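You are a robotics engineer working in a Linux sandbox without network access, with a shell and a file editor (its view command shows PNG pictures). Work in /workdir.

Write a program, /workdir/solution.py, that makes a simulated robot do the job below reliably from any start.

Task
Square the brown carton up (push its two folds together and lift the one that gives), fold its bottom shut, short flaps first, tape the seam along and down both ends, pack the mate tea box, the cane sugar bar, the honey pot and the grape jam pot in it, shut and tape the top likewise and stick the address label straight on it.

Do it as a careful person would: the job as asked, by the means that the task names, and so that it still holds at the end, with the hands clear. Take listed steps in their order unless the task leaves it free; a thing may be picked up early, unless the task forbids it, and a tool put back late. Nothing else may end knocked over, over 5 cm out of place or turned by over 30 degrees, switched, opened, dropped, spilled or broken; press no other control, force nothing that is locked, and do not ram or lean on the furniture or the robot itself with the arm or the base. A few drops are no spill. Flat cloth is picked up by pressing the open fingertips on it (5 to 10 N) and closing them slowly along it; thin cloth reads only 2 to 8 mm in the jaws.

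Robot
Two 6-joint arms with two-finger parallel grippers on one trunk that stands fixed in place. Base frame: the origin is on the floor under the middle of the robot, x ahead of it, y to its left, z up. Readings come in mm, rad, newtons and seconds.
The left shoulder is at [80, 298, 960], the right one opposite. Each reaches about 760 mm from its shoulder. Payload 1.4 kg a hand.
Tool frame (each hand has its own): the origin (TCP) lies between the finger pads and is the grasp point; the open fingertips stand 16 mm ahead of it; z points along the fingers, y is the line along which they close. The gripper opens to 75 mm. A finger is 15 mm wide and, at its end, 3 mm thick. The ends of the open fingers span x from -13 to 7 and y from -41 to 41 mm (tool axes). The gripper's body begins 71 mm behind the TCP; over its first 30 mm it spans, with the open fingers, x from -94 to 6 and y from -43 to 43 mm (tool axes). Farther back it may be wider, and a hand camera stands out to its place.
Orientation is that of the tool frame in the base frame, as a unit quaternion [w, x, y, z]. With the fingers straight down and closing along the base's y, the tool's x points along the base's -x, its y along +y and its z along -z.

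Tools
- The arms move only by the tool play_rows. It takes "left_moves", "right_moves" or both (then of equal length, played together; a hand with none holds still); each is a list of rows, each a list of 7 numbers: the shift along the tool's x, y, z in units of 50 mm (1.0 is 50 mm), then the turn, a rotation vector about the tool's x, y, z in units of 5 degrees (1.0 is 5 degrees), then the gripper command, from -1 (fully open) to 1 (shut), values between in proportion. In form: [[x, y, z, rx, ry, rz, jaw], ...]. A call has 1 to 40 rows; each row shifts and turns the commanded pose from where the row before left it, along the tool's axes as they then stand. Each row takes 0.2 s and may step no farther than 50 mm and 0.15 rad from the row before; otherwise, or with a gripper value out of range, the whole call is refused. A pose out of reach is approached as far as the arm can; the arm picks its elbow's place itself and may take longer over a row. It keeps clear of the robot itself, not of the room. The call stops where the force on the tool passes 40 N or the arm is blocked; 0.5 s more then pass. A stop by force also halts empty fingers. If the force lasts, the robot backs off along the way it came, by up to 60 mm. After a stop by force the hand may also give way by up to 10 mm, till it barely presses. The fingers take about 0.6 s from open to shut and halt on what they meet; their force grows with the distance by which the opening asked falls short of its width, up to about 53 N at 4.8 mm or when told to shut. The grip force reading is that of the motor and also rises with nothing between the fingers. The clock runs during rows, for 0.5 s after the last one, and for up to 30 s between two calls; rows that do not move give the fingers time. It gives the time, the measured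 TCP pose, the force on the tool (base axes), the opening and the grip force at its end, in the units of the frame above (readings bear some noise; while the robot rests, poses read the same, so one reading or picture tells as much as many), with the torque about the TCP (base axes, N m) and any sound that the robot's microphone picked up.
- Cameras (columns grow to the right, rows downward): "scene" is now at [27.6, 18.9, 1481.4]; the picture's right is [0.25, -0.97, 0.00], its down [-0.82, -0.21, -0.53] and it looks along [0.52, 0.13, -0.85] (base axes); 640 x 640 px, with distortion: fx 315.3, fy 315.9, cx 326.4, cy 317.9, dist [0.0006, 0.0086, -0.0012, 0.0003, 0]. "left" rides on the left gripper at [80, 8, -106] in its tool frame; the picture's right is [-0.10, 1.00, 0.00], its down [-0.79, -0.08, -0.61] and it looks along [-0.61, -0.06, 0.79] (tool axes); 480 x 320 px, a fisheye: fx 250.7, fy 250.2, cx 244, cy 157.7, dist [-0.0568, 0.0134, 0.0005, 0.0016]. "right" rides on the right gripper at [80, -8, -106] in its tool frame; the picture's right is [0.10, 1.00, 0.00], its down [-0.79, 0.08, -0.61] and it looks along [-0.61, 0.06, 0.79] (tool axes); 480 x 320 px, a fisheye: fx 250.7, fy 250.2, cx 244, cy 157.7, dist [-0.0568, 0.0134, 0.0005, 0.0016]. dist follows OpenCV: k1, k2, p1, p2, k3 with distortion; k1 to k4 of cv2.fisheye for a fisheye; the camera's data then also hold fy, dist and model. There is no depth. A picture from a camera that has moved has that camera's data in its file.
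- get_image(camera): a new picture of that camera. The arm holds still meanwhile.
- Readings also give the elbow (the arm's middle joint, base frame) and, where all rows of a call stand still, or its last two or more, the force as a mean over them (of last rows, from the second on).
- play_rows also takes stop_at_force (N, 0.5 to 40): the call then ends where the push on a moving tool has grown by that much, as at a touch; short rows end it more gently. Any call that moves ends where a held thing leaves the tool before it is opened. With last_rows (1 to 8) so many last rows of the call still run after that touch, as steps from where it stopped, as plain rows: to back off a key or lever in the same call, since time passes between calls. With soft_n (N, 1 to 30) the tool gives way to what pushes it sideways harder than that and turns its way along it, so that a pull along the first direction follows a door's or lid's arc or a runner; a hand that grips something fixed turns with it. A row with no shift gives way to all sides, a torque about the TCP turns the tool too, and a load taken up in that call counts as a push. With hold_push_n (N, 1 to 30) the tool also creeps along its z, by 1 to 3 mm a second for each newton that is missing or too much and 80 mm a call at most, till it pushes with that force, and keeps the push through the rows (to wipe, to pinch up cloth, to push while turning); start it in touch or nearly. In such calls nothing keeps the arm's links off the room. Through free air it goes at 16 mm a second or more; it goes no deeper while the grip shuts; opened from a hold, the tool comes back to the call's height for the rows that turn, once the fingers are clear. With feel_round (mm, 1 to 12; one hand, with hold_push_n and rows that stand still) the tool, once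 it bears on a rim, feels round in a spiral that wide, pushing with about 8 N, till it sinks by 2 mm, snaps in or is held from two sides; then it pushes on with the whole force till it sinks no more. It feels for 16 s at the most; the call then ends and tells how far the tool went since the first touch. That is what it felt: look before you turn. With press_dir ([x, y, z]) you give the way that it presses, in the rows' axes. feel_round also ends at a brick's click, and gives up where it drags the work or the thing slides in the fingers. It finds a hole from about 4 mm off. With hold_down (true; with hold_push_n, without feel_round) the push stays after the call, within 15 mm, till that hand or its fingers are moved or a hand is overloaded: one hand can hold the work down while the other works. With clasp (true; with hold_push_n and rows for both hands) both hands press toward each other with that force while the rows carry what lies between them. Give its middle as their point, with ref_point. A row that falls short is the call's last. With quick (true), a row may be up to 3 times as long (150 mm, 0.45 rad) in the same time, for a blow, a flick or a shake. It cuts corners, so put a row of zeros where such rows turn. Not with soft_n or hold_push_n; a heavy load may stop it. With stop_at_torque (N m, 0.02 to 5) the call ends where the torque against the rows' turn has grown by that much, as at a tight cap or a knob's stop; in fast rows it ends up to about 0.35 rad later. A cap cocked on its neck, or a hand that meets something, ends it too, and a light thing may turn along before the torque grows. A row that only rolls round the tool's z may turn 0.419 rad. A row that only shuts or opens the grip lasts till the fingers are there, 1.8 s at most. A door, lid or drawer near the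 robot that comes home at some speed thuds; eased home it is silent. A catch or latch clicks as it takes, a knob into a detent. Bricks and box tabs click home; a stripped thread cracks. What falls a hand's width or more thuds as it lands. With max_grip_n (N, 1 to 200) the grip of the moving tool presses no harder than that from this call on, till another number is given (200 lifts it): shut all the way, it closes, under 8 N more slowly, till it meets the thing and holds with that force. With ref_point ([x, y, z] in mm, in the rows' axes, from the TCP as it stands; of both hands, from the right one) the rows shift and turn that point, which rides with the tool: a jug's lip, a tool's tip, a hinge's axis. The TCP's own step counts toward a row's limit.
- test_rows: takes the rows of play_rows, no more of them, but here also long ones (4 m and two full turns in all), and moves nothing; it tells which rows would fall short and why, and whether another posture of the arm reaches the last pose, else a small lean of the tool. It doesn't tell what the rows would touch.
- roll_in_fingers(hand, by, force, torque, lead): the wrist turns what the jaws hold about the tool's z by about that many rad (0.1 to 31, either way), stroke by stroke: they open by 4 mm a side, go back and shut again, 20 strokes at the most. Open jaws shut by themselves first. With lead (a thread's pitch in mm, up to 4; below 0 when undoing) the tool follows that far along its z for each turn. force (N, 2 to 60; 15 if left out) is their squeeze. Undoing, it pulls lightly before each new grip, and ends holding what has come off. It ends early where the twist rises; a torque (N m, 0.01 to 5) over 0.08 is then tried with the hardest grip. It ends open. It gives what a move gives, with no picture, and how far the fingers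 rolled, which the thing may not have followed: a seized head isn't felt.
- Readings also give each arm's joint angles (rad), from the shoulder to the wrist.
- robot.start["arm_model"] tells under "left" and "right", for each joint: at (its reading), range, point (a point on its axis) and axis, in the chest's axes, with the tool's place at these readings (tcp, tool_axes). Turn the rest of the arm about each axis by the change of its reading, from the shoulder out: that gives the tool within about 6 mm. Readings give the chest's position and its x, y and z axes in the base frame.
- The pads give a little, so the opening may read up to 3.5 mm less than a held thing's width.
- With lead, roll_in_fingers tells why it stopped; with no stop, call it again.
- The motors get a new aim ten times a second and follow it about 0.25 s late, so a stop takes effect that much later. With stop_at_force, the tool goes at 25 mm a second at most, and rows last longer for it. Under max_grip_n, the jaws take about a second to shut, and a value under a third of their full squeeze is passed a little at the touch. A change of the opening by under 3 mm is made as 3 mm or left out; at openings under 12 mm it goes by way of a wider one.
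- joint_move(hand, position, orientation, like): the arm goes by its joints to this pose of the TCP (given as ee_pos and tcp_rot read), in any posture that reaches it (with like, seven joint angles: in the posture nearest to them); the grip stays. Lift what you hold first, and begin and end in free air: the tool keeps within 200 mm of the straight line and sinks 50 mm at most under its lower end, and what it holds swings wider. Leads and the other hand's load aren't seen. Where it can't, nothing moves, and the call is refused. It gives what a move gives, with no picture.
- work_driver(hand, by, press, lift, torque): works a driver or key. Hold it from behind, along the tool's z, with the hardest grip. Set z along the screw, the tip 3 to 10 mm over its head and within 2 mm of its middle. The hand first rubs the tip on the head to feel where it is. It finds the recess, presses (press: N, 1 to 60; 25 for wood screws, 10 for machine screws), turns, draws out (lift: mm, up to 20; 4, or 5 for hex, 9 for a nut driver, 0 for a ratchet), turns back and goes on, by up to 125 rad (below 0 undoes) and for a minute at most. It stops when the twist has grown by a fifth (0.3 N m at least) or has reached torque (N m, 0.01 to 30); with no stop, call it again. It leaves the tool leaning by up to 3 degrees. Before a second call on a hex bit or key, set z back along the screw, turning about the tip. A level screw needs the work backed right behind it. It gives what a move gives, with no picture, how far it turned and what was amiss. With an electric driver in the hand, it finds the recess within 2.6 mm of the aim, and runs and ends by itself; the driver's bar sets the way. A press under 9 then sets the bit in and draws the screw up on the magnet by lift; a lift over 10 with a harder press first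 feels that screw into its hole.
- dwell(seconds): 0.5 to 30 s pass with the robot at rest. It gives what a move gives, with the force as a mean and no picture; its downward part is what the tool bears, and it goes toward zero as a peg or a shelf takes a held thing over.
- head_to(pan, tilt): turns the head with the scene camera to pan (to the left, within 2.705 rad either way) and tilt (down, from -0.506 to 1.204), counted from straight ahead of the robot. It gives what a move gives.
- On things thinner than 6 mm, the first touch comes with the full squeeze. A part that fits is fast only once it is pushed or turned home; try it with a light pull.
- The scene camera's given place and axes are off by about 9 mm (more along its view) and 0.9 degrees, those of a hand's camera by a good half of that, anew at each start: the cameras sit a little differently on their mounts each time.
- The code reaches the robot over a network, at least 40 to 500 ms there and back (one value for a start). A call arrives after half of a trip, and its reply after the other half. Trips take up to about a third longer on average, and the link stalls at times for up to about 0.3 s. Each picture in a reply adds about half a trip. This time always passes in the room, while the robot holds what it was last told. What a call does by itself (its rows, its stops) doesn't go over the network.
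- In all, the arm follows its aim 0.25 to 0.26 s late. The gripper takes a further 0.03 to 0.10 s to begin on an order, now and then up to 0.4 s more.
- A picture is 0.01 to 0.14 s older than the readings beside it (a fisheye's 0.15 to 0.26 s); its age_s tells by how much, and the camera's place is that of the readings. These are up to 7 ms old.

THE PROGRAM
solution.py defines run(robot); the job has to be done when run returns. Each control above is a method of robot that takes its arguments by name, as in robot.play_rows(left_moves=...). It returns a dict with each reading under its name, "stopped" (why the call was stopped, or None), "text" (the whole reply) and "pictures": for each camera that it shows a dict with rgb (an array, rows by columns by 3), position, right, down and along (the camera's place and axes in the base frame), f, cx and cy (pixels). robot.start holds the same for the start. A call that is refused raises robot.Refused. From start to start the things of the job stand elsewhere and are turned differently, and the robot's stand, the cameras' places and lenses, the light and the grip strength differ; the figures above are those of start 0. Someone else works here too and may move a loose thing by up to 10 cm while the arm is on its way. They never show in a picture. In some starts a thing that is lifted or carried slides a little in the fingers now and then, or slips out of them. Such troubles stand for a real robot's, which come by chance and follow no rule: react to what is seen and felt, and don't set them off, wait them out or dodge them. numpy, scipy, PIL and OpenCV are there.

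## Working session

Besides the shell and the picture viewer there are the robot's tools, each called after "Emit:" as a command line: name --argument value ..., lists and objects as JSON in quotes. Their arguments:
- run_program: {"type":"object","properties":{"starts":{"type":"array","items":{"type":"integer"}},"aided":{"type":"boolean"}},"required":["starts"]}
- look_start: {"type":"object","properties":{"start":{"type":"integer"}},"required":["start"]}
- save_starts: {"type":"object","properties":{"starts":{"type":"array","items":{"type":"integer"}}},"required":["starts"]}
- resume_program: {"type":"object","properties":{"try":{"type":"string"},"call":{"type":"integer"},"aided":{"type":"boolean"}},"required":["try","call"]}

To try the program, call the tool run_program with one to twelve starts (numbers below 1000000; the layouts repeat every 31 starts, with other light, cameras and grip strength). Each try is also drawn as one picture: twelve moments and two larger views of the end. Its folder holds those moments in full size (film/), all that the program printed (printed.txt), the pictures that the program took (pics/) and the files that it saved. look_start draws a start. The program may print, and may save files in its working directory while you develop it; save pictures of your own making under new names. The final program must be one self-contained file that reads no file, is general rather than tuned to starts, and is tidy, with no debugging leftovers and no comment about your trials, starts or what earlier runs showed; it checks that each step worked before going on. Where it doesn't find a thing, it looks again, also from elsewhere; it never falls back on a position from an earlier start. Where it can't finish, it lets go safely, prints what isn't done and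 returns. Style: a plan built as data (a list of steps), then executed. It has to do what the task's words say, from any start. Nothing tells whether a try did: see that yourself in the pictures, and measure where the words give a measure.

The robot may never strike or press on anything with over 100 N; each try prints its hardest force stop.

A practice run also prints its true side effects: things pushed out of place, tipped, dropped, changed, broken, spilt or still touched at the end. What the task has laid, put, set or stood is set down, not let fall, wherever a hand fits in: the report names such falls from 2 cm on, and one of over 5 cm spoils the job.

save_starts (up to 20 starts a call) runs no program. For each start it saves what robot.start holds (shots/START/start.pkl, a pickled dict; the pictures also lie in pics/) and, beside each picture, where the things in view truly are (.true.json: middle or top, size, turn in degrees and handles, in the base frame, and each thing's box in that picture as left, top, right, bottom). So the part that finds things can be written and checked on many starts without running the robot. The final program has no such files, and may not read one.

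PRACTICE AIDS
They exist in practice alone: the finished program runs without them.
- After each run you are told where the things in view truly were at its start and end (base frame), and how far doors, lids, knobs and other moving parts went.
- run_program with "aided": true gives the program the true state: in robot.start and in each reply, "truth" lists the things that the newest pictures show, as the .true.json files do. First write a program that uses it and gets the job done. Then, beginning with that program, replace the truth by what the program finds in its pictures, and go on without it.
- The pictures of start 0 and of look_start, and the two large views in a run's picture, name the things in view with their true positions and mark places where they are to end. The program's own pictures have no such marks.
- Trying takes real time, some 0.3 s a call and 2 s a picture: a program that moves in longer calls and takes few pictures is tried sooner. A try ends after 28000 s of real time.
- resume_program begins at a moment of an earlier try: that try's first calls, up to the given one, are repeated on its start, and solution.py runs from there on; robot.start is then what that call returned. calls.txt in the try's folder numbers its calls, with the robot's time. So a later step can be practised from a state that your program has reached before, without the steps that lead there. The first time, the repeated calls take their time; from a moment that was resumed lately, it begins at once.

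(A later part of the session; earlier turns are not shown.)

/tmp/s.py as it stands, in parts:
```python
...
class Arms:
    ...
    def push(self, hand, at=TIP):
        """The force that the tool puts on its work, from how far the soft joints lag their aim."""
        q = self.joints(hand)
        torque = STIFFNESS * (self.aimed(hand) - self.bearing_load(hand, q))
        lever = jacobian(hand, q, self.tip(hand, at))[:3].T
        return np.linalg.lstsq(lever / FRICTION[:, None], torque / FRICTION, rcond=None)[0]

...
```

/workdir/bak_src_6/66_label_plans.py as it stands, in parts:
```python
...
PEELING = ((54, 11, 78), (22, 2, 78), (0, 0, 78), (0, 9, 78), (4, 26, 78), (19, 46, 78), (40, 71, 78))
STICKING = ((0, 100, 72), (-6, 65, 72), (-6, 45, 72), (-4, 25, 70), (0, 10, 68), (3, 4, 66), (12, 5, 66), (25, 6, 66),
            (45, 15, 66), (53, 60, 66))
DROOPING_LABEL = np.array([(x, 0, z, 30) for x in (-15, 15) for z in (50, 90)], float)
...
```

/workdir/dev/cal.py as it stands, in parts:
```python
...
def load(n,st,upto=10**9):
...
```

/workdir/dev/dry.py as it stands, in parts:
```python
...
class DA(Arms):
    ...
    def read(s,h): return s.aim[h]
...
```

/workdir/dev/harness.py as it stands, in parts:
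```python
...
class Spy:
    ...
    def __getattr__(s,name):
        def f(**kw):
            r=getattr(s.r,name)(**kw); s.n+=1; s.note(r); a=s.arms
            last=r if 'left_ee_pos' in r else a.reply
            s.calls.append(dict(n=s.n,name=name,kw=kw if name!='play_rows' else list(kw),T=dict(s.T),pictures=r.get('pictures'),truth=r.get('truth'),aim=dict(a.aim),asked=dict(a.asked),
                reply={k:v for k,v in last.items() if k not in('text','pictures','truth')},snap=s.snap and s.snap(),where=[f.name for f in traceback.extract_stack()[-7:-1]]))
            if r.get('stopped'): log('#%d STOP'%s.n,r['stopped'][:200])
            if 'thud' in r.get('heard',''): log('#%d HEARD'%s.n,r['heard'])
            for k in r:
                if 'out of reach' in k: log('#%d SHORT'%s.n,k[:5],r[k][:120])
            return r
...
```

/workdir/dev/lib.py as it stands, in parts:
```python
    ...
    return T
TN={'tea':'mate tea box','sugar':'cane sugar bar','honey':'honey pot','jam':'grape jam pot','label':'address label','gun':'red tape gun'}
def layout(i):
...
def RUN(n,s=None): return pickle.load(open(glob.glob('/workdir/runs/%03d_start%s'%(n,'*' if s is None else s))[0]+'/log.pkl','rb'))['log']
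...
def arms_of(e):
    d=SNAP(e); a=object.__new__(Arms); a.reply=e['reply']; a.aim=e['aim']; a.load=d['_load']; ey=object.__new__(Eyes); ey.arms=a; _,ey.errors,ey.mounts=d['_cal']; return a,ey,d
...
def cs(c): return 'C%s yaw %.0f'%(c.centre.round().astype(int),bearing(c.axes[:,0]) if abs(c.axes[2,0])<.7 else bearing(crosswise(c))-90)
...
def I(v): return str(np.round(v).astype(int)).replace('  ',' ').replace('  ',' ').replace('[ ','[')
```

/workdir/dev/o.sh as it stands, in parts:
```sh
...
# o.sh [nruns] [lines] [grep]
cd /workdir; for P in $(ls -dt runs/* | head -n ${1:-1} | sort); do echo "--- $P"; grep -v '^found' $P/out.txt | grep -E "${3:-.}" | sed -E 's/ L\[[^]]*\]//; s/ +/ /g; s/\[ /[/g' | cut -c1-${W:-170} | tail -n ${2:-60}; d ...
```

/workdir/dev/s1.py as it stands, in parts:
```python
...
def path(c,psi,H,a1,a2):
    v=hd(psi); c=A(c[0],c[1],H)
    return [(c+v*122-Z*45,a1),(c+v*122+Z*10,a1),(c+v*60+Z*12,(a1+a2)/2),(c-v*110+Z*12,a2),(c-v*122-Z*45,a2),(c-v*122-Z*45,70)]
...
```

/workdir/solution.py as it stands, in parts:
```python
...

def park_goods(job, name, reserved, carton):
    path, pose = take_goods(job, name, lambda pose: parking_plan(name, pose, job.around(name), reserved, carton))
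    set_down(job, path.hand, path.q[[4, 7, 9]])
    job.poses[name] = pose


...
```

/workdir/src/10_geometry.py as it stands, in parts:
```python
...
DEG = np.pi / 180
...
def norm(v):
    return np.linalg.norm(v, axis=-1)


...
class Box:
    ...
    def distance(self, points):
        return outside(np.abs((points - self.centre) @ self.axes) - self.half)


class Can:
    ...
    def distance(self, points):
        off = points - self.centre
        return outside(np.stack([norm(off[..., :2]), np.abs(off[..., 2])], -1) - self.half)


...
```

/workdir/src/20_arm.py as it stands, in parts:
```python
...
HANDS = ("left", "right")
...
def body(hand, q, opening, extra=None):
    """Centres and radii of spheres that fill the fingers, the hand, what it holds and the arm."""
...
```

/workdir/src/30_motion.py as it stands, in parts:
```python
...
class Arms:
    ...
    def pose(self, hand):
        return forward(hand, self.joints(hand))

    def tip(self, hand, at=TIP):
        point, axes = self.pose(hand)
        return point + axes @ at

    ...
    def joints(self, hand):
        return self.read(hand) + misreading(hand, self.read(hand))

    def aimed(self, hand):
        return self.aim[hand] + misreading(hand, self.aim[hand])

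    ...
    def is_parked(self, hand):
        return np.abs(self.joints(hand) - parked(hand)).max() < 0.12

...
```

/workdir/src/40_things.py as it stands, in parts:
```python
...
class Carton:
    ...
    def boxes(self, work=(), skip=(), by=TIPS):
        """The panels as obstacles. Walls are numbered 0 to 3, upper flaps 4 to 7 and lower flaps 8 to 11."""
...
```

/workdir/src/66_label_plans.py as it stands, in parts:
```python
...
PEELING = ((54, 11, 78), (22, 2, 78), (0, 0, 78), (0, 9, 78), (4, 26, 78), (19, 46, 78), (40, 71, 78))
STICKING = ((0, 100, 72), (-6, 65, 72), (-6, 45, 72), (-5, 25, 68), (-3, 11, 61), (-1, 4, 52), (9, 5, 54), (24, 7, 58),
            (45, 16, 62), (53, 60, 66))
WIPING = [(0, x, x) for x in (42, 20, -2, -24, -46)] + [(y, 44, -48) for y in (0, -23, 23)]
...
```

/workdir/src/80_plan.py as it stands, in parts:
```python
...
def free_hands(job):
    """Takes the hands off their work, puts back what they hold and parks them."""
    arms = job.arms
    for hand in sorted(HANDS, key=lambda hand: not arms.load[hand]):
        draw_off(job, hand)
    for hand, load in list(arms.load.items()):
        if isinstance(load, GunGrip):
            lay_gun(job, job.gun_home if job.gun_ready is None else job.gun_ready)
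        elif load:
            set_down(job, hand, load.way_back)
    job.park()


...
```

```bash
cd /workdir; python3 - <<'EOF'
import re
s=open('src/66_label_plans.py').read()
s=s.replace("""STICKING = ((0, 100, 72), (-6, 65, 72), (-6, 45, 72), (-5, 25, 68), (-3, 11, 61), (-1, 4, 52), (9, 5, 54), (24, 7, 58),
            (45, 16, 62), (53, 60, 66))""","""STICKING = ((0, 100, 72), (-6, 65, 72), (-6, 45, 72), (-4, 25, 70), (0, 10, 68), (3, 4, 66), (12, 5, 66), (25, 6, 66),
            (45, 15, 66), (53, 60, 66))""")
open('src/66_label_plans.py','w').write(s)
EOF
cat > /tmp/j.py <<'EOF'
import sys; sys.path.insert(0,'/workdir/dev')
exec(open('/workdir/dev/lib.py').read())
for s,a,b in ((15,437,443),(15,481,486),(15,551,556),(15,588,596),(19,457,463),(19,504,512)):
    print('== start',s)
    for e in RUN(108,s):
        if a<=e['n']<=b and e['name']!='get_image':
            ar,ey,d=arms_of(e); c=d['carton']; T=e['T']; h=[h for h in HANDS if not ar.is_parked(h)][0]
            k=T['brown carton']; 
            rel=lambda p:I((np.array(p)-c.centre)@c.axes)
            print('#%d'%e['n'],h[0],'tip',rel(ar.tip(h)),'z',I(ar.pose(h)[1][:,2]@c.axes*10),'y',I(ar.pose(h)[1][:,1]@c.axes*10),'F',I(ar.push(h)@c.axes),'jam',rel(T['grape jam pot']['centre']),e['n']-T['grape jam pot']['n'],'honey',rel(T['honey pot']['centre']),e['n']-T['honey pot']['n'],'tea',rel(T['mate tea box']['centre']),'wall',rel(k['centre']),e['n']-k['n'])
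    print(cs(c),c.upper,c.corner)
EOF
OMP_NUM_THREADS=1 python3 /tmp/j.py; grep -n "^GOODS\|^POTS\|^LENGTH" src/*.py
```

```text
== start 15
#437 r tip [-52 34 64] z [-4 2 -9] y [-3 -10 -1] F [0 0 -2] jam [-46 33 58] 0 honey [-67 -18 -23] 0 tea [51 46 -25] wall [1 -73 -1] 0
#438 r tip [-52 36 33] z [-4 2 -9] y [-3 -10 -1] F [0 1 -2] jam [-48 35 26] 0 honey [-67 -18 -23] 0 tea [51 46 -25] wall [1 -73 0] 0
#439 r tip [-53 36 28] z [-4 2 -9] y [-3 -10 -1] F [-1 1 -3] jam [-48 34 23] 0 honey [-68 -17 -23] 0 tea [51 46 -25] wall [1 -72 0] 0
#440 r tip [-54 36 28] z [-4 2 -9] y [-3 -10 -1] F [0 1 -4] jam [-49 34 22] 0 honey [-68 -17 -23] 0 tea [51 46 -25] wall [1 -72 0] 0
#441 r tip [-54 35 27] z [-4 2 -9] y [-3 -10 -1] F [0 1 -4] jam [-50 34 22] 0 honey [-68 -17 -23] 0 tea [51 46 -25] wall [1 -72 0] 0
#442 r tip [-53 36 27] z [-4 2 -9] y [-3 -10 -1] F [1 1 -4] jam [-50 34 22] 0 honey [-68 -17 -23] 0 tea [51 46 -25] wall [1 -72 0] 0
#443 r tip [-61 42 5] z [-5 2 -9] y [-3 -10 -1] F [0 2 -5] jam [-58 41 0] 0 honey [-75 -9 -22] 0 tea [46 48 -25] wall [-10 -67 -1] 0
C[435 -24 793] yaw -76 [np.float64(-0.5338274460013199), np.float64(0.7129613164625546), np.float64(-3.6864078082856566), np.float64(4.795399827682826)] 89.92153972571644
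== start 15
#481 r tip [-53 38 32] z [-4 2 -9] y [-3 -10 -1] F [0 1 -2] jam [-49 37 26] 0 honey [-65 -18 -23] 0 tea [55 43 -25] wall [2 -73 0] 0
#482 r tip [-55 35 29] z [-4 2 -9] y [-3 -10 -1] F [0 1 -3] jam [-49 35 24] 0 honey [-65 -18 -23] 0 tea [55 43 -25] wall [2 -73 0] 0
#483 r tip [-56 36 29] z [-4 2 -9] y [-3 -10 -1] F [0 1 -3] jam [-51 35 23] 0 honey [-66 -18 -23] 0 tea [55 43 -25] wall [2 -73 0] 0
#484 r tip [-54 37 28] z [-4 2 -9] y [-3 -10 -1] F [1 1 -4] jam [-51 35 23] 0 honey [-66 -18 -23] 0 tea [55 43 -25] wall [2 -73 0] 0
#485 r tip [-54 35 28] z [-4 2 -9] y [-3 -10 -1] F [1 1 -5] jam [-50 35 23] 0 honey [-66 -18 -23] 0 tea [55 43 -25] wall [2 -73 0] 0
#486 r tip [-67 46 21] z [-5 2 -8] y [-3 -10 -1] F [-1 3 -9] jam [-64 45 17] 0 honey [-68 -15 -23] 0 tea [54 44 -25] wall [0 -72 0] 0
C[438 -13 793] yaw -78 [np.float64(-3.252859509220025), np.float64(5.4355767552478875), np.float64(-5.311789020518532), np.float64(3.6704264546848377)] 89.99825873759649
== start 15
#551 r tip [-51 35 30] z [-4 2 -9] y [-3 -10 -1] F [0 0 -2] jam [-44 34 20] 0 honey [-66 -17 -23] 0 tea [55 43 -25] wall [2 -73 0] 0
#552 r tip [-50 34 28] z [-4 2 -9] y [-3 -10 -1] F [-1 0 -2] jam [-44 33 19] 0 honey [-66 -17 -23] 0 tea [55 43 -25] wall [2 -73 0] 0
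#553 r tip [-52 35 28] z [-4 2 -9] y [-3 -10 -1] F [-1 1 -3] jam [-45 34 19] 0 honey [-66 -16 -23] 0 tea [54 44 -25] wall [1 -73 0] 0
#554 r tip [-53 35 27] z [-4 2 -9] y [-3 -10 -1] F [-1 2 -4] jam [-47 35 18] 0 honey [-66 -16 -23] 0 tea [54 44 -25] wall [1 -73 0] 0
#555 r tip [-54 35 27] z [-4 2 -9] y [-3 -10 -1] F [-1 2 -4] jam [-47 35 18] 0 honey [-66 -16 -23] 0 tea [54 44 -25] wall [1 -73 0] 0
#556 r tip [-65 43 20] z [-5 2 -9] y [-3 -10 -1] F [-1 4 -10] jam [-61 42 13] 0 honey [-66 -16 -23] 0 tea [54 44 -25] wall [1 -73 0] 0
C[439 -11 793] yaw -78 [np.float64(-3.2735161469309038), np.float64(6.085461133437845), np.float64(-5.001239004470122), np.float64(4.12193358223429)] 90.00321963612713
== start 15
#588 r tip [-33 23 139] z [-3 2 -10] y [0 -10 -2] F [0 0 1] jam [-32 23 131] 0 honey [-66 -18 -23] 0 tea [55 43 -25] wall [1 -74 -1] 0
#589 r tip [-39 29 106] z [-3 2 -9] y [0 -10 -2] F [0 0 -1] jam [-36 30 99] 0 honey [-66 -18 -23] 0 tea [55 43 -25] wall [1 -74 -1] 0
#590 r tip [-38 28 100] z [-3 2 -10] y [0 -10 -2] F [0 0 -1] jam [-35 28 94] 0 honey [-66 -18 -23] 0 tea [55 43 -25] wall [1 -74 -1] 0
#591 r tip [-41 33 67] z [-3 2 -10] y [0 -10 -2] F [0 1 -1] jam [-38 34 61] 0 honey [-66 -18 -23] 0 tea [55 43 -25] wall [1 -74 -1] 0
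#592 r tip [-41 33 62] z [-3 2 -10] y [0 -10 -2] F [0 0 -1] jam [-38 34 56] 0 honey [-66 -18 -23] 0 tea [55 43 -25] wall [1 -74 -1] 0
#593 r tip [-43 35 31] z [-3 2 -9] y [0 -10 -2] F [0 1 -2] jam [-42 35 25] 0 honey [-66 -18 -23] 0 tea [55 43 -25] wall [1 -74 -1] 0
#594 r tip [-39 33 23] z [-3 2 -10] y [0 -10 -2] F [0 1 -1] jam [-36 34 17] 0 honey [-66 -18 -23] 0 tea [55 43 -25] wall [1 -74 -1] 0
#595 r tip [-41 35 -7] z [-3 2 -9] y [0 -10 -2] F [0 1 -2] jam [-38 36 -13] 0 honey [-66 -18 -23] 0 tea [55 43 -25] wall [1 -74 -1] 0
#596 r tip [-41 35 -12] z [-3 2 -9] y [0 -10 -2] F [0 0 -2] jam [-37 37 -17] 0 honey [-66 -18 -23] 0 tea [55 43 -25] wall [1 -74 -1] 0
C[440  -9 793] yaw -79 [np.float64(-3.323605806659021), np.float64(5.984975488434393), np.float64(-4.902787225941722), np.float64(3.7249282629469733)] 90.01023780631706
== start 19
#457 r tip [-52 34 64] z [-4 2 -9] y [-3 -10 -1] F [0 1 -2] jam [-46 34 59] 0 honey [-71 -17 -23] 18 tea [45 46 -25] wall [1 -74 -1] 0
#458 r tip [-52 34 34] z [-4 2 -9] y [-3 -10 -1] F [-1 1 -3] jam [-46 34 29] 0 honey [-71 -17 -23] 19 tea [45 46 -25] wall [1 -74 0] 0
#459 r tip [-52 34 28] z [-4 2 -9] y [-3 -10 -1] F [0 1 -3] jam [-46 34 23] 0 honey [-71 -17 -23] 20 tea [45 46 -25] wall [1 -74 0] 0
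#460 r tip [-52 34 28] z [-4 2 -9] y [-3 -10 -1] F [0 1 -4] jam [-46 34 23] 0 honey [-71 -17 -23] 21 tea [45 46 -25] wall [1 -74 0] 0
#461 r tip [-53 35 27] z [-4 2 -9] y [-3 -10 -1] F [-1 2 -5] jam [-46 34 23] 0 honey [-71 -17 -23] 22 tea [45 46 -25] wall [1 -73 0] 0
#462 r tip [-52 35 27] z [-4 2 -9] y [-3 -10 -1] F [-1 2 -5] jam [-47 34 23] 0 honey [-71 -17 -23] 23 tea [45 46 -25] wall [1 -73 0] 0
#463 r tip [-58 36 5] z [-4 2 -9] y [-3 -10 -1] F [0 2 -6] jam [-54 36 1] 0 honey [-71 -17 -23] 24 tea [42 48 -25] wall [-8 -70 -1] 0
C[430 -15 793] yaw -75 [np.float64(-2.931678451611242), np.float64(-1.1749516904799089), np.float64(-3.8947859121709665), np.float64(5.986844190178741)] 89.99225226449464
== start 19
#504 r tip [-51 34 63] z [-4 2 -9] y [-3 -10 -1] F [0 1 -2] jam [-44 33 57] 0 honey [-74 -27 -23] 65 tea [46 47 -25] wall [2 -74 -1] 0
#505 r tip [-53 36 35] z [-4 2 -9] y [-3 -10 -1] F [-1 1 -3] jam [-46 36 29] 0 honey [-74 -27 -23] 66 tea [46 47 -25] wall [2 -74 0] 0
#506 r tip [-52 35 28] z [-4 2 -9] y [-3 -10 -1] F [0 1 -3] jam [-46 34 22] 0 honey [-74 -27 -23] 67 tea [46 47 -25] wall [2 -74 0] 0
#507 r tip [-53 34 28] z [-4 2 -9] y [-3 -10 -1] F [0 1 -4] jam [-46 34 22] 0 honey [-74 -27 -23] 68 tea [46 47 -25] wall [2 -74 0] 0
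#508 r tip [-53 34 28] z [-4 2 -9] y [-3 -10 -1] F [0 2 -5] jam [-46 34 22] 0 honey [-74 -27 -23] 69 tea [46 47 -25] wall [2 -74 0] 0
#509 r tip [-52 35 28] z [-4 2 -9] y [-3 -10 -1] F [0 2 -5] jam [-47 34 22] 0 honey [-74 -27 -23] 70 tea [46 47 -25] wall [2 -74 0] 0
#510 r tip [-60 37 3] z [-5 2 -9] y [-3 -10 -1] F [0 2 -5] jam [-56 36 -2] 0 honey [-74 -27 -23] 71 tea [42 48 -25] wall [-5 -71 0] 0
#511 r tip [-52 34 -14] z [-4 2 -9] y [-3 -10 -1] F [0 1 -4] jam [-44 33 -20] 0 honey [-74 -27 -23] 72 tea [42 48 -25] wall [-6 -71 0] 0
#512 r tip [-51 34 -15] z [-4 2 -9] y [-3 -10 -1] F [-1 1 -2] jam [-45 35 -20] 0 honey [-74 -27 -23] 73 tea [42 48 -25] wall [-6 -71 0] 0
C[439 -17 793] yaw -77 [np.float64(-3.515870503104551), np.float64(-0.26892039247079547), np.float64(-5.305067375386402), np.float64(5.395320297200458)] 90.02477276885324
src/40_things.py:4:LENGTH, WIDTH, HEIGHT, FLAP, CARD = 224.0, 154.0, 101.0, 75.0, 4.0
src/40_things.py:6:GOODS = {"tea": (95, 52, 42), "sugar": (80, 48, 36), "honey": (52, 52, 46), "jam": (52, 52, 46)}
src/40_things.py:7:POTS = ("honey", "jam")
```

```bash
cd /workdir; cat > /tmp/j.py <<'EOF'
import sys; sys.path.insert(0,'/workdir/dev')
exec(open('/workdir/dev/lib.py').read())
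L=RUN(108,15)
for e in L:
    if e['n'] in (440,594): print(e['T']['honey pot'],e['T']['grape jam pot'],sep='\n')
import os
for d in sorted(glob.glob('/workdir/runs/10[78]_*')):
    n,s=int(d.split('/')[-1][:3]),int(d.split('start')[1])
    L=RUN(n,s); o=''
    seen=False
    for e in L:
        if e['name']=='play_rows' and 'set_down' in e['where'] and 'pack' in e['where'] and 'park_goods' not in e['where']:
            T=e['T']; j=T.get('grape jam pot'); h=T.get('honey pot')
            if j and h and j['n']==e['n'] and j['centre'][2]<825 and norm(np.subtract(j['centre'],h['centre'])[:2])<120 and not seen:
                ar,ey,dd=arms_of(e); c=dd['carton']
                if norm((np.array(j['centre'])-c.centre)[:2])>100: continue
                seen=True; rel=lambda p:I((np.array(p)-c.centre)@c.axes)
                print(n,s,'#%d'%e['n'],'jam',rel(j['centre']),j['tilt'],'honey',rel(h['centre']),e['n']-h['n'],'d %.0f'%norm(np.subtract(j['centre'],h['centre'])[:2]),'tea',rel(T['mate tea box']['centre']),'sugar',rel(T['cane sugar bar']['centre']), 'TROUBLE' if 'jam met' in open(d+'/out.txt').read() else '')
EOF
OMP_NUM_THREADS=1 python3 /tmp/j.py
```

```text
{'name': 'honey pot', 'centre': [402.0, 38.0, 770.0], 'size': [52.0, 52.0, 46.0], 'yaw': -77.0, 'tilt': 0, 'foot_top_z': [747.0, 793.0], 'n': 440}
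{'name': 'grape jam pot', 'centre': [456.0, 32.0, 815.0], 'size': [52.0, 52.0, 46.0], 'yaw': 103.0, 'tilt': 6, 'foot_top_z': [790.0, 841.0], 'n': 440}
{'name': 'honey pot', 'centre': [410.0, 52.0, 770.0], 'size': [52.0, 52.0, 46.0], 'yaw': -85.0, 'tilt': 0, 'foot_top_z': [747.0, 793.0], 'n': 594}
{'name': 'grape jam pot', 'centre': [466.0, 33.0, 810.0], 'size': [52.0, 52.0, 46.0], 'yaw': 38.0, 'tilt': 11, 'foot_top_z': [781.0, 839.0], 'n': 594}
107 10 #384 jam [-52 34 29] 7 honey [-68 -15 -23] 0 d 52 tea [54 45 -25] sugar [55 -29 -28] 
107 13 #474 jam [-46 33 30] 12 honey [-69 -12 -23] 0 d 50 tea [50 39 -24] sugar [63 -36 -28] 
107 14 #434 jam [-52 36 30] 12 honey [-72 -15 -23] 0 d 55 tea [53 47 -25] sugar [59 -24 -28] 
107 17 #504 jam [-49 33 -12] 12 honey [-83 -18 -22] 0 d 61 tea [53 45 -25] sugar [53 -33 -28] 
107 20 #410 jam [-49 33 27] 12 honey [-69 -15 -23] 0 d 53 tea [53 45 -25] sugar [60 -28 -28] TROUBLE
107 22 #449 jam [-42 35 -9] 12 honey [-76 -14 -23] 0 d 59 tea [51 43 -25] sugar [56 -32 -28] 
107 25 #467 jam [-39 33 -11] 12 honey [-74 -16 -23] 0 d 61 tea [58 45 -25] sugar [59 -31 -28] 
107 6 #434 jam [-52 36 27] 11 honey [-70 -15 -23] 0 d 53 tea [53 40 -24] sugar [56 -30 -28] 
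107 9 #452 jam [-50 33 28] 12 honey [-74 -17 -22] 0 d 55 tea [62 47 -24] sugar [56 -26 -28] 
108 1 #398 jam [-49 39 26] 7 honey [-72 -13 -23] 0 d 58 tea [51 46 -24] sugar [55 -25 -27] 
108 11 #418 jam [-45 37 17] 6 honey [-72 -17 -23] 0 d 60 tea [48 44 -25] sugar [54 -31 -28] 
108 15 #438 jam [-48 35 26] 7 honey [-67 -18 -23] 0 d 56 tea [51 46 -25] sugar [55 -22 -28] TROUBLE
108 16 #368 jam [-46 35 28] 7 honey [-74 -17 -22] 0 d 59 tea [45 45 -24] sugar [56 -28 -28] 
108 18 #425 jam [-48 34 31] 6 honey [-73 -19 -22] 0 d 59 tea [49 43 -25] sugar [55 -26 -28] 
108 19 #458 jam [-46 34 29] 6 honey [-71 -17 -23] 19 d 57 tea [45 46 -25] sugar [55 -25 -28] TROUBLE
108 21 #405 jam [-46 37 30] 7 honey [-68 -16 -23] 0 d 57 tea [54 45 -25] sugar [59 -24 -28] 
108 23 #412 jam [-46 38 27] 7 honey [-77 -15 -22] 0 d 61 tea [52 45 -25] sugar [56 -27 -28] 
108 24 #426 jam [-52 35 27] 12 honey [-77 -18 -23] 0 d 58 tea [50 44 -25] sugar [57 -30 -28] 
108 3 #419 jam [-46 31 28] 6 honey [-77 -22 -22] 21 d 62 tea [51 45 -24] sugar [54 -24 -28] 
108 7 #442 jam [-43 35 24] 11 honey [-67 -19 -23] 0 d 59 tea [52 42 -24] sugar [53 -27 -27] 
108 8 #429 jam [-45 36 29] 7 honey [-75 -15 -23] 0 d 59 tea [43 47 -25] sugar [56 -24 -27] 
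```

```bash
cd /workdir; sed -n 1,177p src/40_things.py
```

```text
# ---------------------------------------------------------------- the things of the job

TABLE = 740.0
LENGTH, WIDTH, HEIGHT, FLAP, CARD = 224.0, 154.0, 101.0, 75.0, 4.0
GYRATION = 130.0
GOODS = {"tea": (95, 52, 42), "sugar": (80, 48, 36), "honey": (52, 52, 46), "jam": (52, 52, 46)}
POTS = ("honey", "jam")


def solids(name, pose):
    """The obstacles that a thing makes at this x, y and yaw."""
    axes = rot_z(pose[2])

    def at(x, y, z):
        return vec(*pose[:2], TABLE) + axes @ vec(x, y, z)

    if name in POTS:
        return [Can(at(0, 0, 23), 26, 46)]
    if name in GOODS:
        return [Box(at(0, 0, GOODS[name][2] / 2), GOODS[name], axes)]
    return {"label": [Box(at(26, 0, 37), (118, 120, 75), axes), Box(at(0, 0, 74), (114, 76, 2), axes)],
            "gun": [Can(at(0, 0, 29), 53, 58), Box(at(-121, -32, 24), (122, 24, 48), axes),
                    Box(at(-60, -30, 29), (50, 50, 58), axes), Box(at(85, -32, 28), (100, 28, 56), axes @ rot_z(-38))],
            "leaflet": [Box(at(92, 0, 120), (50, 430, 330), axes @ rot_y(30))]}[name]


class Bench(list):
    """The obstacles that these things make on a table with this near edge and these sides."""

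    def __init__(self, poses, near, right, left):
        super().__init__(solid for name, pose in poses.items() for solid in solids(name, pose))
        self.near, self.right, self.left = near, right, left

    def crowding(self, carton, roomy, inset=0):
        """How poor a place is for the carton, whose middle has to be `inset` from the table's edge."""
        return strain(90, carton.room(self), roomy) + 30 * (carton.centre[0] < self.near + inset)


class Carton:
    """The carton: its middle, its axes (x along the long walls, z through the ends) and its corner angle.

    Flap angles count from open (0) to shut (90), for the ends +z and -z and the walls +x, -x, +y and -y."""

    def __init__(self, centre, axes, upper=(0, 0, 0, 0), lower=(0, 0, 0, 0), corner=90):
        self.centre, self.axes, self.corner = np.asarray(centre, float), axes, corner
        self.upper, self.lower = list(upper), list(lower)

    def but(self, **changes):
        return Carton(**{**vars(self), **changes})

    def folded(self, angles):
        """The same carton with the upper flaps of this dict at their angles."""
        return self.but(upper=[angles.get(index, angle) for index, angle in enumerate(self.upper)])

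    def shut(self, angle=90):
        return self.but(upper=[angle] * 4)

    def half_round(self, axis):
        """The same carton, described in axes that are turned half round their x (0) or z (2)."""
        if axis == 2:
            order = (1, 0, 3, 2)
            return Carton(self.centre, self.axes @ rot_z(180), *[[end[k] for k in order] for end in (self.upper, self.lower)], self.corner)
        order = (0, 1, 3, 2)
        return Carton(self.centre, self.axes @ rot_x(180), *[[end[k] for k in order] for end in (self.lower, self.upper)], 180 - self.corner)

    def facing(self):
        """The same carton, described so that its wall 3 is the nearer long one."""
        return self.half_round(2) if self.axes[:, 0] @ heading(-45) < 0 else self

    def is_taped(self):
        """Whether its lower end is shut."""
        return max(self.lower) > 80

    def seam_gap(self):
        return WIDTH - FLAP * np.sin(vec(*self.upper[2:]) * DEG).sum()

    def place(self, x=0.0, y=0.0, z=0.0):
        return self.centre + np.stack(np.broadcast_arrays(x, y, z), -1) @ self.axes.T

    def wall(self, index):
        """Middle, outward normal and width of a wall."""
        sign, across = (1, -1)[index % 2], self.axes @ heading(self.corner)
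        if index < 2:
            return self.centre + sign * self.axes[:, 0] * LENGTH / 2, sign * np.cross(across, self.axes[:, 2]), WIDTH
        return self.centre + sign * across * WIDTH / 2, sign * self.axes[:, 1], LENGTH

    def flap(self, index, angle, end=1):
        """Middle of the hinge, direction from it to the free edge and outward normal of a flap."""
        middle, normal, _ = self.wall(index)
        up, cos, sin = self.axes[:, 2] * end, np.cos(angle * DEG), np.sin(angle * DEG)
        return middle + up * (HEIGHT / 2 - CARD * (index < 2)), up * cos - normal * sin, normal * cos + up * sin

    def boxes(self, work=(), skip=(), by=TIPS):
        """The panels as obstacles. Walls are numbered 0 to 3, upper flaps 4 to 7 and lower flaps 8 to 11."""
        parts = []
        for index in range(4):
            middle, normal, width = self.wall(index)
            parts.append((middle, normal, self.axes[:, 2], width + CARD, HEIGHT))
        for end, angles in ((1, self.upper), (-1, self.lower)):
            for index, angle in enumerate(angles):
                hinge, along, normal = self.flap(index, angle, end)
                parts.append((hinge + along * FLAP / 2, normal, along, self.wall(index)[2] - 6, FLAP))
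        return [Box(middle, (CARD, width, length), np.column_stack([normal, np.cross(along, normal), along]),
                    by * (k in work)) for k, (middle, normal, along, width, length) in enumerate(parts) if k not in skip]

    def outline(self):
        """Points along the edges of all panels."""
        along = np.linspace(-1, 1, 7)
        rim = np.array([(0, a, b) for a in along for b in (-1, 1)] + [(0, a, 0) for a in (-1, 0, 1)])
        return np.vstack([box.centre + rim * box.half @ box.axes.T for box in self.boxes()])

    def room(self, things):
        points = self.outline()
        return min(thing.distance(points).min() for thing in things)

    def rested(self, above=0.0):
        return self.but(centre=self.centre + Z * (TABLE + CARD / 2 + above - self.outline()[:, 2].min()))


def lying(front, yaw, corner):
    """The carton on the long wall whose middle is at `front`. Its end +z is the bottom."""
    axes = rot_z(yaw) @ rot_x(90)
    return Carton(vec(*front[:2], TABLE + CARD / 2) + axes @ heading(corner) * WIDTH / 2, axes, corner=corner)


def standing(x, y, yaw, **state):
    return Carton(vec(x, y, 0), rot_z(yaw), **state).rested()


def nudged(flat, spot, inward):
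    """The states of the flat carton after each 20 mm that a fingertip pushes its edge at this spot."""
    states = [flat]
    for _ in range(6):
        now = states[-1]
        push = now.axes @ inward
        lever = np.cross(now.axes @ spot, push)[2] / GYRATION
        step = 20 / (1 + lever ** 2)
        states.append(now.but(centre=now.centre + push * step, axes=rot_z(lever * step / GYRATION / DEG) @ now.axes))
    return states


def pitched(tube, angle):
    """The lying tube with its bottom end lifted by this angle."""
    hinge, along, _ = tube.flap(3, 0, -1)
    edge, turn = hinge + along * FLAP, from_rotvec(np.cross(tube.axes[:, 2], Z) * angle * DEG)
    return tube.but(centre=edge + turn @ (tube.centre - edge), axes=turn @ tube.axes)


def carried(first, last, above=15.0):
    """The states of the carton as it is lifted, turned and set down again."""
    turn = to_rotvec(last.axes @ first.axes.T)
    steps = int(max(norm(turn) / (18 * DEG), norm(last.centre - first.centre) / 60, 1)) + 2
    return [first] + [first.but(centre=first.centre + (last.centre - first.centre) * part,
                                axes=from_rotvec(turn * part) @ first.axes).rested(above)
                      for part in np.linspace(0, 1, steps)] + [last]


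def crosswise(carton):
    """The level direction across the carton's long walls that points to the left."""
    return carton.axes[:, 1] * np.sign(carton.axes[1, 1])


def tumbled(first, goal, spot, hanging):
    """The states of the carton as it is lifted at a spot till it hangs at this angle, and rolled down on its next side."""
    feet = np.array([point for point in goal.outline() if point[2] < TABLE + 8])
    edge, falling, rising = feet[(feet @ np.cross(crosswise(goal), Z)).argmin()], [], []
    for angle in np.linspace(hanging, 90, int((90 - hanging) / 12) + 2):
        back = from_rotvec(crosswise(goal) * (angle - 90) * DEG)
        falling.append(goal.but(centre=edge + back @ (goal.centre - edge), axes=back @ goal.axes))
    swing = bearing(crosswise(goal)) - bearing(crosswise(first))
    for part in np.linspace(0, 1, 7):
        axes = rot_z(swing * part) @ from_rotvec(crosswise(first) * hanging * part * DEG) @ first.axes
        place = first.place(*spot) + (falling[0].place(*spot) - first.place(*spot)) * part
        rising.append(first.but(centre=place - axes @ spot, axes=axes).rested(min(14, 30 * part)))
    return rising + falling
```

```bash
cd /workdir; cat > /tmp/j.py <<'EOF'
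import sys; sys.path.insert(0,'/workdir/dev')
exec(open('/workdir/dev/lib.py').read())
# true flap top edges vs the palm box, at the moment the jam's bottom is near z=0
pts=np.array([(x,y,z) for x in np.linspace(-94,6,26) for y in (-43,43) for z in (-71,-86,-101)],float)
for d in sorted(glob.glob('/workdir/runs/108_*')):
    n,s=int(d.split('/')[-1][:3]),int(d.split('start')[1])
    L=RUN(n,s); last=-99
    for e in L:
        if e['name']=='play_rows' and 'set_down' in e['where'] and 'pack' in e['where'] and 'park_goods' not in e['where']:
            T=e['T']; j=T.get('grape jam pot')
            if j and j['n']==e['n'] and j['centre'][2]<825 and e['n']-last>20:
                ar,ey,dd=arms_of(e); c=dd['carton']
                if norm((np.array(j['centre'])-c.centre)[:2])>100: continue
                last=e['n']; h=[h for h in HANDS if not ar.is_parked(h)][0]; p,R=ar.pose(h)
                P=(p+pts@R.T-c.centre)@c.axes
                dz=((ar.tip(h)-c.centre)@c.axes)[2]
                out=[]
                for tz in (28,10,-15):
                    Q_=P-Z*(dz-tz); m=Q_[:,2]<126
                    out.append('%.0f'%Q_[m,1].max() if m.any() else '-')
                fl={k:(v['now'],e['n']-v['n']) for k,v in T.items() if k.endswith('flap') and abs(v['now'])<40 and 'pivot' in v and v['pivot'][2]>800}
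                top=[(k.split()[0],v[0],I(((np.array(T[k]['centre'])*2-T[k]['pivot'])-c.centre)@c.axes)) for k,v in fl.items() if ((np.array(T[k]['centre'])-c.centre)@c.axes)[1]>50]
                print(s,'#%d'%e['n'],h[0],'z',I(R[:,2]@c.axes*100),'x',I(R[:,0]@c.axes*100),'palm ymax below 126:',out,top,'est',I(c.upper),'TROUBLE' if 'jam met' in open(d+'/out.txt').read() else '')
EOF
OMP_NUM_THREADS=1 python3 /tmp/j.py
```

```text
1 #398 r z [-42 20 -89] x [87 -20 -45] palm ymax below 126: ['70', '78', '81'] [('back', -3.9, '[1 88 126]')] est [-1 3 -4 4] 
11 #418 r z [-49 22 -85] x [83 -19 -53] palm ymax below 126: ['66', '72', '76'] [('back', -2.0, '[-1 83 126]')] est [-2 -1 -3 3] 
15 #438 r z [-42 20 -89] x [87 -20 -45] palm ymax below 126: ['67', '75', '78'] [('back', -2.8, '[-2 85 126]')] est [-1 1 -4 5] TROUBLE
15 #481 r z [-42 20 -89] x [87 -20 -45] palm ymax below 126: ['69', '77', '80'] [('back', -3.5, '[2 86 126]')] est [-3 5 -5 4] TROUBLE
15 #551 r z [-41 20 -89] x [87 -21 -45] palm ymax below 126: ['66', '74', '78'] [('back', -2.6, '[2 84 126]')] est [-3 6 -5 4] TROUBLE
15 #593 r z [-27 16 -95] x [96 5 -27] palm ymax below 126: ['64', '64', '64'] [('back', -1.5, '[3 82 126]')] est [-3 6 -5 4] TROUBLE
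16 #368 r z [-42 21 -89] x [87 -21 -45] palm ymax below 126: ['67', '75', '78'] [('back', -2.7, '[-1 84 126]')] est [-3 0 -3 3] 
18 #425 r z [-42 20 -89] x [87 -20 -46] palm ymax below 126: ['67', '75', '78'] [('back', -3.8, '[-1 83 126]')] est [-1 0 -4 4] 
19 #458 r z [-41 20 -89] x [87 -21 -45] palm ymax below 126: ['65', '74', '77'] [('back', -1.9, '[1 82 126]')] est [-3 -1 -4 6] TROUBLE
19 #505 r z [-41 20 -89] x [87 -21 -45] palm ymax below 126: ['67', '75', '78'] [('back', -2.8, '[1 85 126]')] est [-4 0 -5 5] TROUBLE
21 #405 r z [-42 20 -89] x [87 -21 -46] palm ymax below 126: ['70', '78', '81'] [('back', -3.6, '[2 87 126]')] est [-3 -2 -4 3] 
23 #412 r z [-41 21 -89] x [87 -20 -45] palm ymax below 126: ['68', '76', '79'] [('back', -4.5, '[-3 87 126]')] est [-3 0 -4 4] 
24 #426 r z [-42 29 -86] x [87 -16 -47] palm ymax below 126: ['55', '61', '65'] [('back', -0.3, '[-3 79 126]')] est [-3 -1 -2 3] 
3 #419 r z [-41 20 -89] x [87 -21 -45] palm ymax below 126: ['64', '72', '76'] [('back', -1.4, '[-3 82 126]')] est [-1 1 -4 6] 
7 #442 r z [-42 28 -87] x [87 -17 -47] palm ymax below 126: ['58', '64', '68'] [('back', 0.2, '[-1 79 127]')] est [-2 -2 -2 3] 
8 #429 r z [-41 20 -89] x [87 -21 -45] palm ymax below 126: ['68', '76', '79'] [('back', -2.0, '[0 84 126]')] est [-4 0 -4 2] 
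```

```bash
cd /workdir; cat > /tmp/j.py <<'EOF'
import sys; sys.path.insert(0,'/workdir/dev')
exec(open('/workdir/dev/lib.py').read())
for s,a,b in ((1,398,405),(16,368,375),(21,405,412),(8,429,436)):
    print('== start',s)
    for e in RUN(108,s):
        if a<=e['n']<=b and e['name']!='get_image':
            ar,ey,d=arms_of(e); c=d['carton']; T=e['T']; h=[h for h in HANDS if not ar.is_parked(h)][0]
            k=T['brown carton']; 
            rel=lambda p:I((np.array(p)-c.centre)@c.axes)
            print('#%d'%e['n'],h[0],'tip',rel(ar.tip(h)),'F',I(ar.push(h)@c.axes),'jam',rel(T['grape jam pot']['centre']),'honey',rel(T['honey pot']['centre']),'wall',rel(k['centre']),I(ar.joints(h)/DEG))
for s,ns in ((15,(437,440,443,486)),):
  for e in RUN(108,s):
    if e['n'] in ns:
        ar,ey,d=arms_of(e); c=d['carton']; T=e['T']; print(e['n'],{k:(v['now'],e['n']-v['n']) for k,v in T.items() if k.endswith('top flap')},I(ar.joints('right')/DEG),I(ar.aimed('right')/DEG))
        cen,rad=body('right',ar.joints('right'),52)
        for i,b in enumerate(c.boxes()[:8]):
            g=b.distance(cen)-rad; print('   ',i,'%.0f'%g.min(),g.argmin(),I((cen[g.argmin()]-c.centre)@c.axes),end=';')
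        print()
EOF
OMP_NUM_THREADS=1 python3 /tmp/j.py; ls runs/108_start15 runs/108_start15/film
```

```text
== start 1
#398 r tip [-55 39 33] F [0 1 -2] jam [-49 39 26] honey [-72 -13 -23] wall [-1 -72 -1] [37 44 77 38 19 -51]
#399 r tip [-56 39 31] F [0 1 -3] jam [-50 39 22] honey [-72 -13 -23] wall [-1 -72 -1] [37 44 78 37 19 -51]
#400 r tip [-55 38 30] F [1 1 -4] jam [-50 39 22] honey [-72 -13 -23] wall [-1 -72 -1] [37 44 78 37 19 -51]
#401 r tip [-55 38 29] F [1 1 -5] jam [-50 39 22] honey [-72 -13 -23] wall [-1 -72 -1] [37 44 78 37 19 -51]
#402 r tip [-54 38 30] F [1 1 -5] jam [-49 37 22] honey [-72 -13 -23] wall [-1 -72 -1] [37 44 78 37 18 -51]
#403 r tip [-61 43 -1] F [0 1 -3] jam [-55 44 -9] honey [-84 -6 -23] wall [-16 -66 -1] [37 48 79 31 19 -51]
#404 r tip [-52 36 -12] F [0 1 -3] jam [-44 37 -20] honey [-86 -7 -23] wall [-16 -66 -1] [37 48 82 30 18 -51]
#405 r tip [-53 37 -13] F [-1 1 -3] jam [-45 38 -20] honey [-86 -7 -23] wall [-16 -66 -1] [37 48 81 31 18 -51]
== start 16
#368 r tip [-54 36 32] F [0 0 -2] jam [-46 35 28] honey [-74 -17 -22] wall [1 -74 1] [35 45 75 39 19 -52]
#369 r tip [-52 36 27] F [0 0 -2] jam [-46 34 24] honey [-74 -17 -22] wall [1 -74 1] [34 46 76 38 19 -53]
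#370 r tip [-54 35 27] F [0 0 -2] jam [-46 34 22] honey [-74 -17 -22] wall [1 -74 1] [35 46 75 39 19 -52]
#371 r tip [-53 36 27] F [0 1 -3] jam [-46 34 22] honey [-74 -17 -22] wall [1 -74 1] [34 46 75 39 19 -52]
#372 r tip [-54 35 27] F [1 1 -3] jam [-46 34 22] honey [-74 -17 -22] wall [1 -74 1] [35 46 75 39 19 -52]
#373 r tip [-59 40 -2] F [1 1 -3] jam [-52 40 -7] honey [-82 -9 -22] wall [-9 -68 -1] [34 48 78 32 20 -52]
#374 r tip [-50 36 -15] F [1 0 -2] jam [-42 35 -20] honey [-82 -10 -22] wall [-9 -68 -1] [34 49 79 32 18 -52]
#375 r tip [-51 35 -15] F [-1 1 -2] jam [-42 35 -20] honey [-83 -10 -22] wall [-9 -68 -1] [34 50 79 32 18 -52]
== start 21
#405 r tip [-51 39 34] F [-1 1 -3] jam [-46 37 30] honey [-68 -16 -23] wall [1 -73 0] [38 48 70 41 18 -50]
#406 r tip [-54 37 30] F [0 1 -3] jam [-46 36 26] honey [-68 -16 -23] wall [1 -73 0] [38 48 71 40 18 -50]
#407 r tip [-54 37 30] F [0 1 -4] jam [-47 36 25] honey [-68 -16 -23] wall [1 -73 0] [38 48 71 39 18 -50]
#408 r tip [-55 37 29] F [0 1 -5] jam [-48 37 25] honey [-68 -16 -23] wall [1 -73 0] [38 48 71 40 18 -49]
#409 r tip [-54 37 29] F [1 1 -6] jam [-47 35 25] honey [-68 -16 -23] wall [1 -73 0] [38 48 71 40 18 -49]
#410 r tip [-59 42 -4] F [1 1 -3] jam [-52 41 -7] honey [-80 -9 -23] wall [-13 -68 0] [38 52 73 34 19 -49]
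#411 r tip [-47 35 -16] F [0 0 -1] jam [-40 33 -20] honey [-81 -12 -23] wall [-13 -68 -1] [38 52 75 33 17 -50]
#412 r tip [-49 34 -16] F [0 0 -1] jam [-40 33 -20] honey [-81 -12 -23] wall [-13 -68 -1] [38 52 75 33 17 -50]
== start 8
#429 r tip [-52 37 32] F [0 1 -3] jam [-45 36 29] honey [-75 -15 -23] wall [1 -73 1] [39 42 79 41 21 -59]
#430 r tip [-52 35 29] F [-1 2 -4] jam [-45 34 26] honey [-75 -15 -23] wall [1 -73 1] [39 43 79 40 21 -59]
#431 r tip [-53 35 29] F [0 2 -5] jam [-47 34 26] honey [-75 -15 -23] wall [1 -73 1] [39 43 80 40 21 -59]
#432 r tip [-53 36 28] F [0 2 -6] jam [-47 34 26] honey [-75 -15 -23] wall [1 -73 1] [39 43 80 40 21 -59]
#433 r tip [-52 36 28] F [0 2 -7] jam [-47 34 26] honey [-75 -15 -23] wall [1 -73 1] [39 43 79 40 21 -59]
#434 r tip [-58 41 -3] F [1 1 -4] jam [-52 40 -5] honey [-82 -7 -23] wall [-9 -68 1] [39 46 81 34 23 -59]
#435 r tip [-48 36 -15] F [0 1 -2] jam [-40 35 -19] honey [-82 -7 -23] wall [-9 -68 0] [39 47 83 33 20 -59]
#436 r tip [-49 36 -15] F [0 0 -2] jam [-40 35 -19] honey [-82 -7 -23] wall [-9 -68 0] [39 46 83 33 20 -59]
437 {'left top flap': (-1.5, 0), 'front top flap': (-1.2, 0), 'back top flap': (-0.7, 0), 'right top flap': (-1.5, 0)} [38 41 74 43 17 -48] [38 42 73 43 17 -48]
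    0 74 41 [83 -12 140];    1 46 0 [-63 8 68];    2 20 3 [-38 59 67];    3 74 8 [-49 0 78];    4 14 41 [83 -12 140];    5 31 16 [-67 -9 138];    6 7 19 [-30 62 137];    7 39 20 [-39 -16 123];
440 {'left top flap': (-1.5, 0), 'front top flap': (-1.2, 0), 'back top flap': (-4.0, 0), 'right top flap': (-2.2, 0)} [38 44 77 37 17 -48] [38 45 78 36 16 -47]
    0 40 41 [81 -10 103];    1 37 4 [-67 6 49];    2 6 5 [-50 63 54];    3 57 20 [-40 -14 87];    4 10 41 [81 -10 103];    5 19 24 [-89 3 147];    6 -3 17 [-48 67 108];    7 40 41 [81 -10 103];
443 {'left top flap': (-1.5, 0), 'front top flap': (-1.2, 0), 'back top flap': (-2.5, 0), 'right top flap': (-1.9, 0)} [38 46 80 30 19 -48] [38 47 81 30 17 -48]
    0 19 41 [78 -3 73];    1 30 10 [-71 6 49];    2 -2 11 [-54 69 55];    3 53 20 [-44 -9 62];    4 12 41 [78 -3 73];    5 5 24 [-90 6 124];    6 -9 17 [-51 72 85];    7 50 41 [78 -3 73];
486 {'left top flap': (-1.4, 0), 'front top flap': (-1.2, 0), 'back top flap': (-6.8, 0), 'right top flap': (-8.8, 0)} [38 47 75 32 19 -46] [38 49 77 31 16 -46]
    0 29 41 [74 0 85];    1 27 4 [-77 15 42];    2 -4 5 [-61 73 48];    3 60 20 [-48 -6 76];    4 18 41 [74 0 85];    5 8 24 [-92 8 140];    6 -9 17 [-55 75 102];    7 53 33 [-32 -5 103];
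runs/108_start15:
calls.txt
film
film.png
log.pkl
out.txt
pics
printed.txt
solution.py

runs/108_start15/film:
00_0s.png
01_142s.png
02_499s.png
03_757s.png
04_908s.png
05_1032s.png
06_1142s.png
07_1304s.png
08_1372s.png
09_1463s.png
10_1508s.png
11_1641s.png
```

```bash
cd /workdir; cat > /tmp/j.py <<'EOF'
import sys; sys.path.insert(0,'/workdir/dev')
exec(open('/workdir/dev/lib.py').read())
for d in sorted(glob.glob('/workdir/runs/10[78]_*')):
    n,s=int(d.split('/')[-1][:3]),int(d.split('start')[1])
    L=RUN(n,s); grp=[]
    for e in L:
        if e['name']=='play_rows' and 'set_down' in e['where'] and 'pack' in e['where'] and 'park_goods' not in e['where'] and 'travel' not in e['where']:
            ar,ey,dd=arms_of(e); h=[h for h in HANDS if ar.load[h]]
            if h and ar.load[h[0]].name=='jam':
                if not grp or e['n']-grp[-1][-1][0]['n']>5: grp.append([])
                grp[-1].append((e,ar,dd['carton'],h[0]))
    for g in grp:
        e,ar,c,h=g[-1]; R=ar.pose(h)[1]; rel=lambda p:(np.array(p)-c.centre)@c.axes
        F=[(-(a.push(h)@c.axes)[2],rel(a.tip(h))[2]) for _,a,_,_ in g]; k=np.argmax([f for f,z in F])
        w=[rel(x['T']['brown carton']['centre']) for x,_,_,_ in g]
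        print(n,s,h[0],'tip',I(rel(ar.tip(h))),'z',I(R[:,2]@c.axes*100),'y',I(R[:,1]@c.axes*100),'Fmax %.0f at z%.0f'%F[k],'wall',I(w[0][:2]),'moved',I((w[-1]-w[0])[:2]),'n',len(g))
EOF
OMP_NUM_THREADS=1 python3 /tmp/j.py
```

```text
107 10 r tip [-60 40 -3] z [-44 21 -87] y [-27 -96 -9] Fmax 3 at z-3 wall [3 -73] moved [-15 4] n 5
107 13 r tip [-48 35 -7] z [-40 28 -87] y [-27 -94 -18] Fmax 4 at z34 wall [1 -77] moved [0 0] n 5
107 14 r tip [-54 36 -2] z [-42 29 -86] y [-28 -94 -17] Fmax 4 at z-2 wall [2 -74] moved [-1 -1] n 5
107 17 r tip [-53 34 -9] z [-41 28 -87] y [-28 -94 -17] Fmax 3 at z36 wall [2 -76] moved [-5 -2] n 5
107 20 r tip [-56 40 8] z [-43 30 -85] y [-28 -94 -19] Fmax 6 at z8 wall [2 -73] moved [-1 0] n 5
107 20 r tip [-57 38 8] z [-43 29 -85] y [-28 -94 -18] Fmax 7 at z8 wall [3 -72] moved [-1 0] n 5
107 20 r tip [-59 39 8] z [-44 29 -85] y [-28 -94 -18] Fmax 7 at z8 wall [3 -73] moved [-1 1] n 5
107 20 r tip [-60 39 9] z [-44 29 -85] y [-28 -94 -18] Fmax 7 at z9 wall [3 -73] moved [-1 -1] n 5
107 22 r tip [-49 35 -6] z [-39 28 -87] y [-28 -94 -18] Fmax 4 at z38 wall [3 -75] moved [-2 0] n 5
107 25 r tip [-48 33 -6] z [-40 28 -87] y [-28 -94 -17] Fmax 4 at z37 wall [3 -74] moved [0 -1] n 5
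107 6 r tip [-49 37 -6] z [-40 28 -87] y [-28 -94 -18] Fmax 3 at z35 wall [3 -76] moved [-2 0] n 5
107 9 r tip [-59 33 -3] z [-44 22 -87] y [-13 -97 -18] Fmax 3 at z-3 wall [4 -74] moved [-3 0] n 5
108 1 r tip [-52 36 -12] z [-40 20 -89] y [-27 -96 -9] Fmax 5 at z30 wall [1 -74] moved [-17 8] n 14
108 11 r tip [-54 39 -7] z [-49 22 -84] y [-28 -96 -10] Fmax 7 at z-7 wall [2 -74] moved [-4 4] n 13
108 15 r tip [-61 42 5] z [-46 21 -86] y [-26 -96 -10] Fmax 5 at z5 wall [1 -73] moved [-11 6] n 12
108 15 r tip [-67 46 21] z [-48 22 -85] y [-26 -96 -10] Fmax 9 at z21 wall [2 -73] moved [-2 1] n 14
108 15 r tip [-65 43 20] z [-48 21 -85] y [-26 -96 -9] Fmax 10 at z20 wall [2 -73] moved [-1 0] n 12
108 15 r tip [-40 35 -13] z [-26 17 -95] y [0 -98 -18] Fmax 3 at z-13 wall [1 -74] moved [0 0] n 13
108 16 r tip [-50 36 -15] z [-40 20 -89] y [-28 -96 -9] Fmax 3 at z27 wall [1 -74] moved [-10 6] n 13
108 18 r tip [-52 34 -15] z [-40 19 -90] y [-28 -96 -8] Fmax 5 at z28 wall [1 -75] moved [-12 6] n 16
108 19 r tip [-58 36 5] z [-45 20 -87] y [-27 -96 -9] Fmax 6 at z5 wall [1 -74] moved [-9 5] n 12
108 19 r tip [-52 34 -14] z [-40 20 -90] y [-27 -96 -9] Fmax 5 at z28 wall [2 -74] moved [-8 3] n 13
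108 21 r tip [-50 33 -15] z [-40 19 -90] y [-27 -96 -8] Fmax 6 at z29 wall [1 -73] moved [-14 5] n 17
108 23 r tip [-52 35 -14] z [-40 20 -89] y [-28 -96 -8] Fmax 3 at z26 wall [1 -73] moved [-9 6] n 15
108 24 r tip [-52 34 -12] z [-41 28 -87] y [-28 -95 -17] Fmax 4 at z29 wall [0 -75] moved [0 0] n 13
108 3 r tip [-51 33 -14] z [-40 20 -89] y [-28 -96 -8] Fmax 6 at z28 wall [0 -74] moved [-6 4] n 15
108 7 r tip [-52 35 -11] z [-41 28 -87] y [-28 -95 -17] Fmax 4 at z-11 wall [1 -75] moved [-1 0] n 15
108 8 r tip [-50 32 -15] z [-40 19 -90] y [-28 -96 -8] Fmax 7 at z28 wall [1 -73] moved [-10 5] n 16
```

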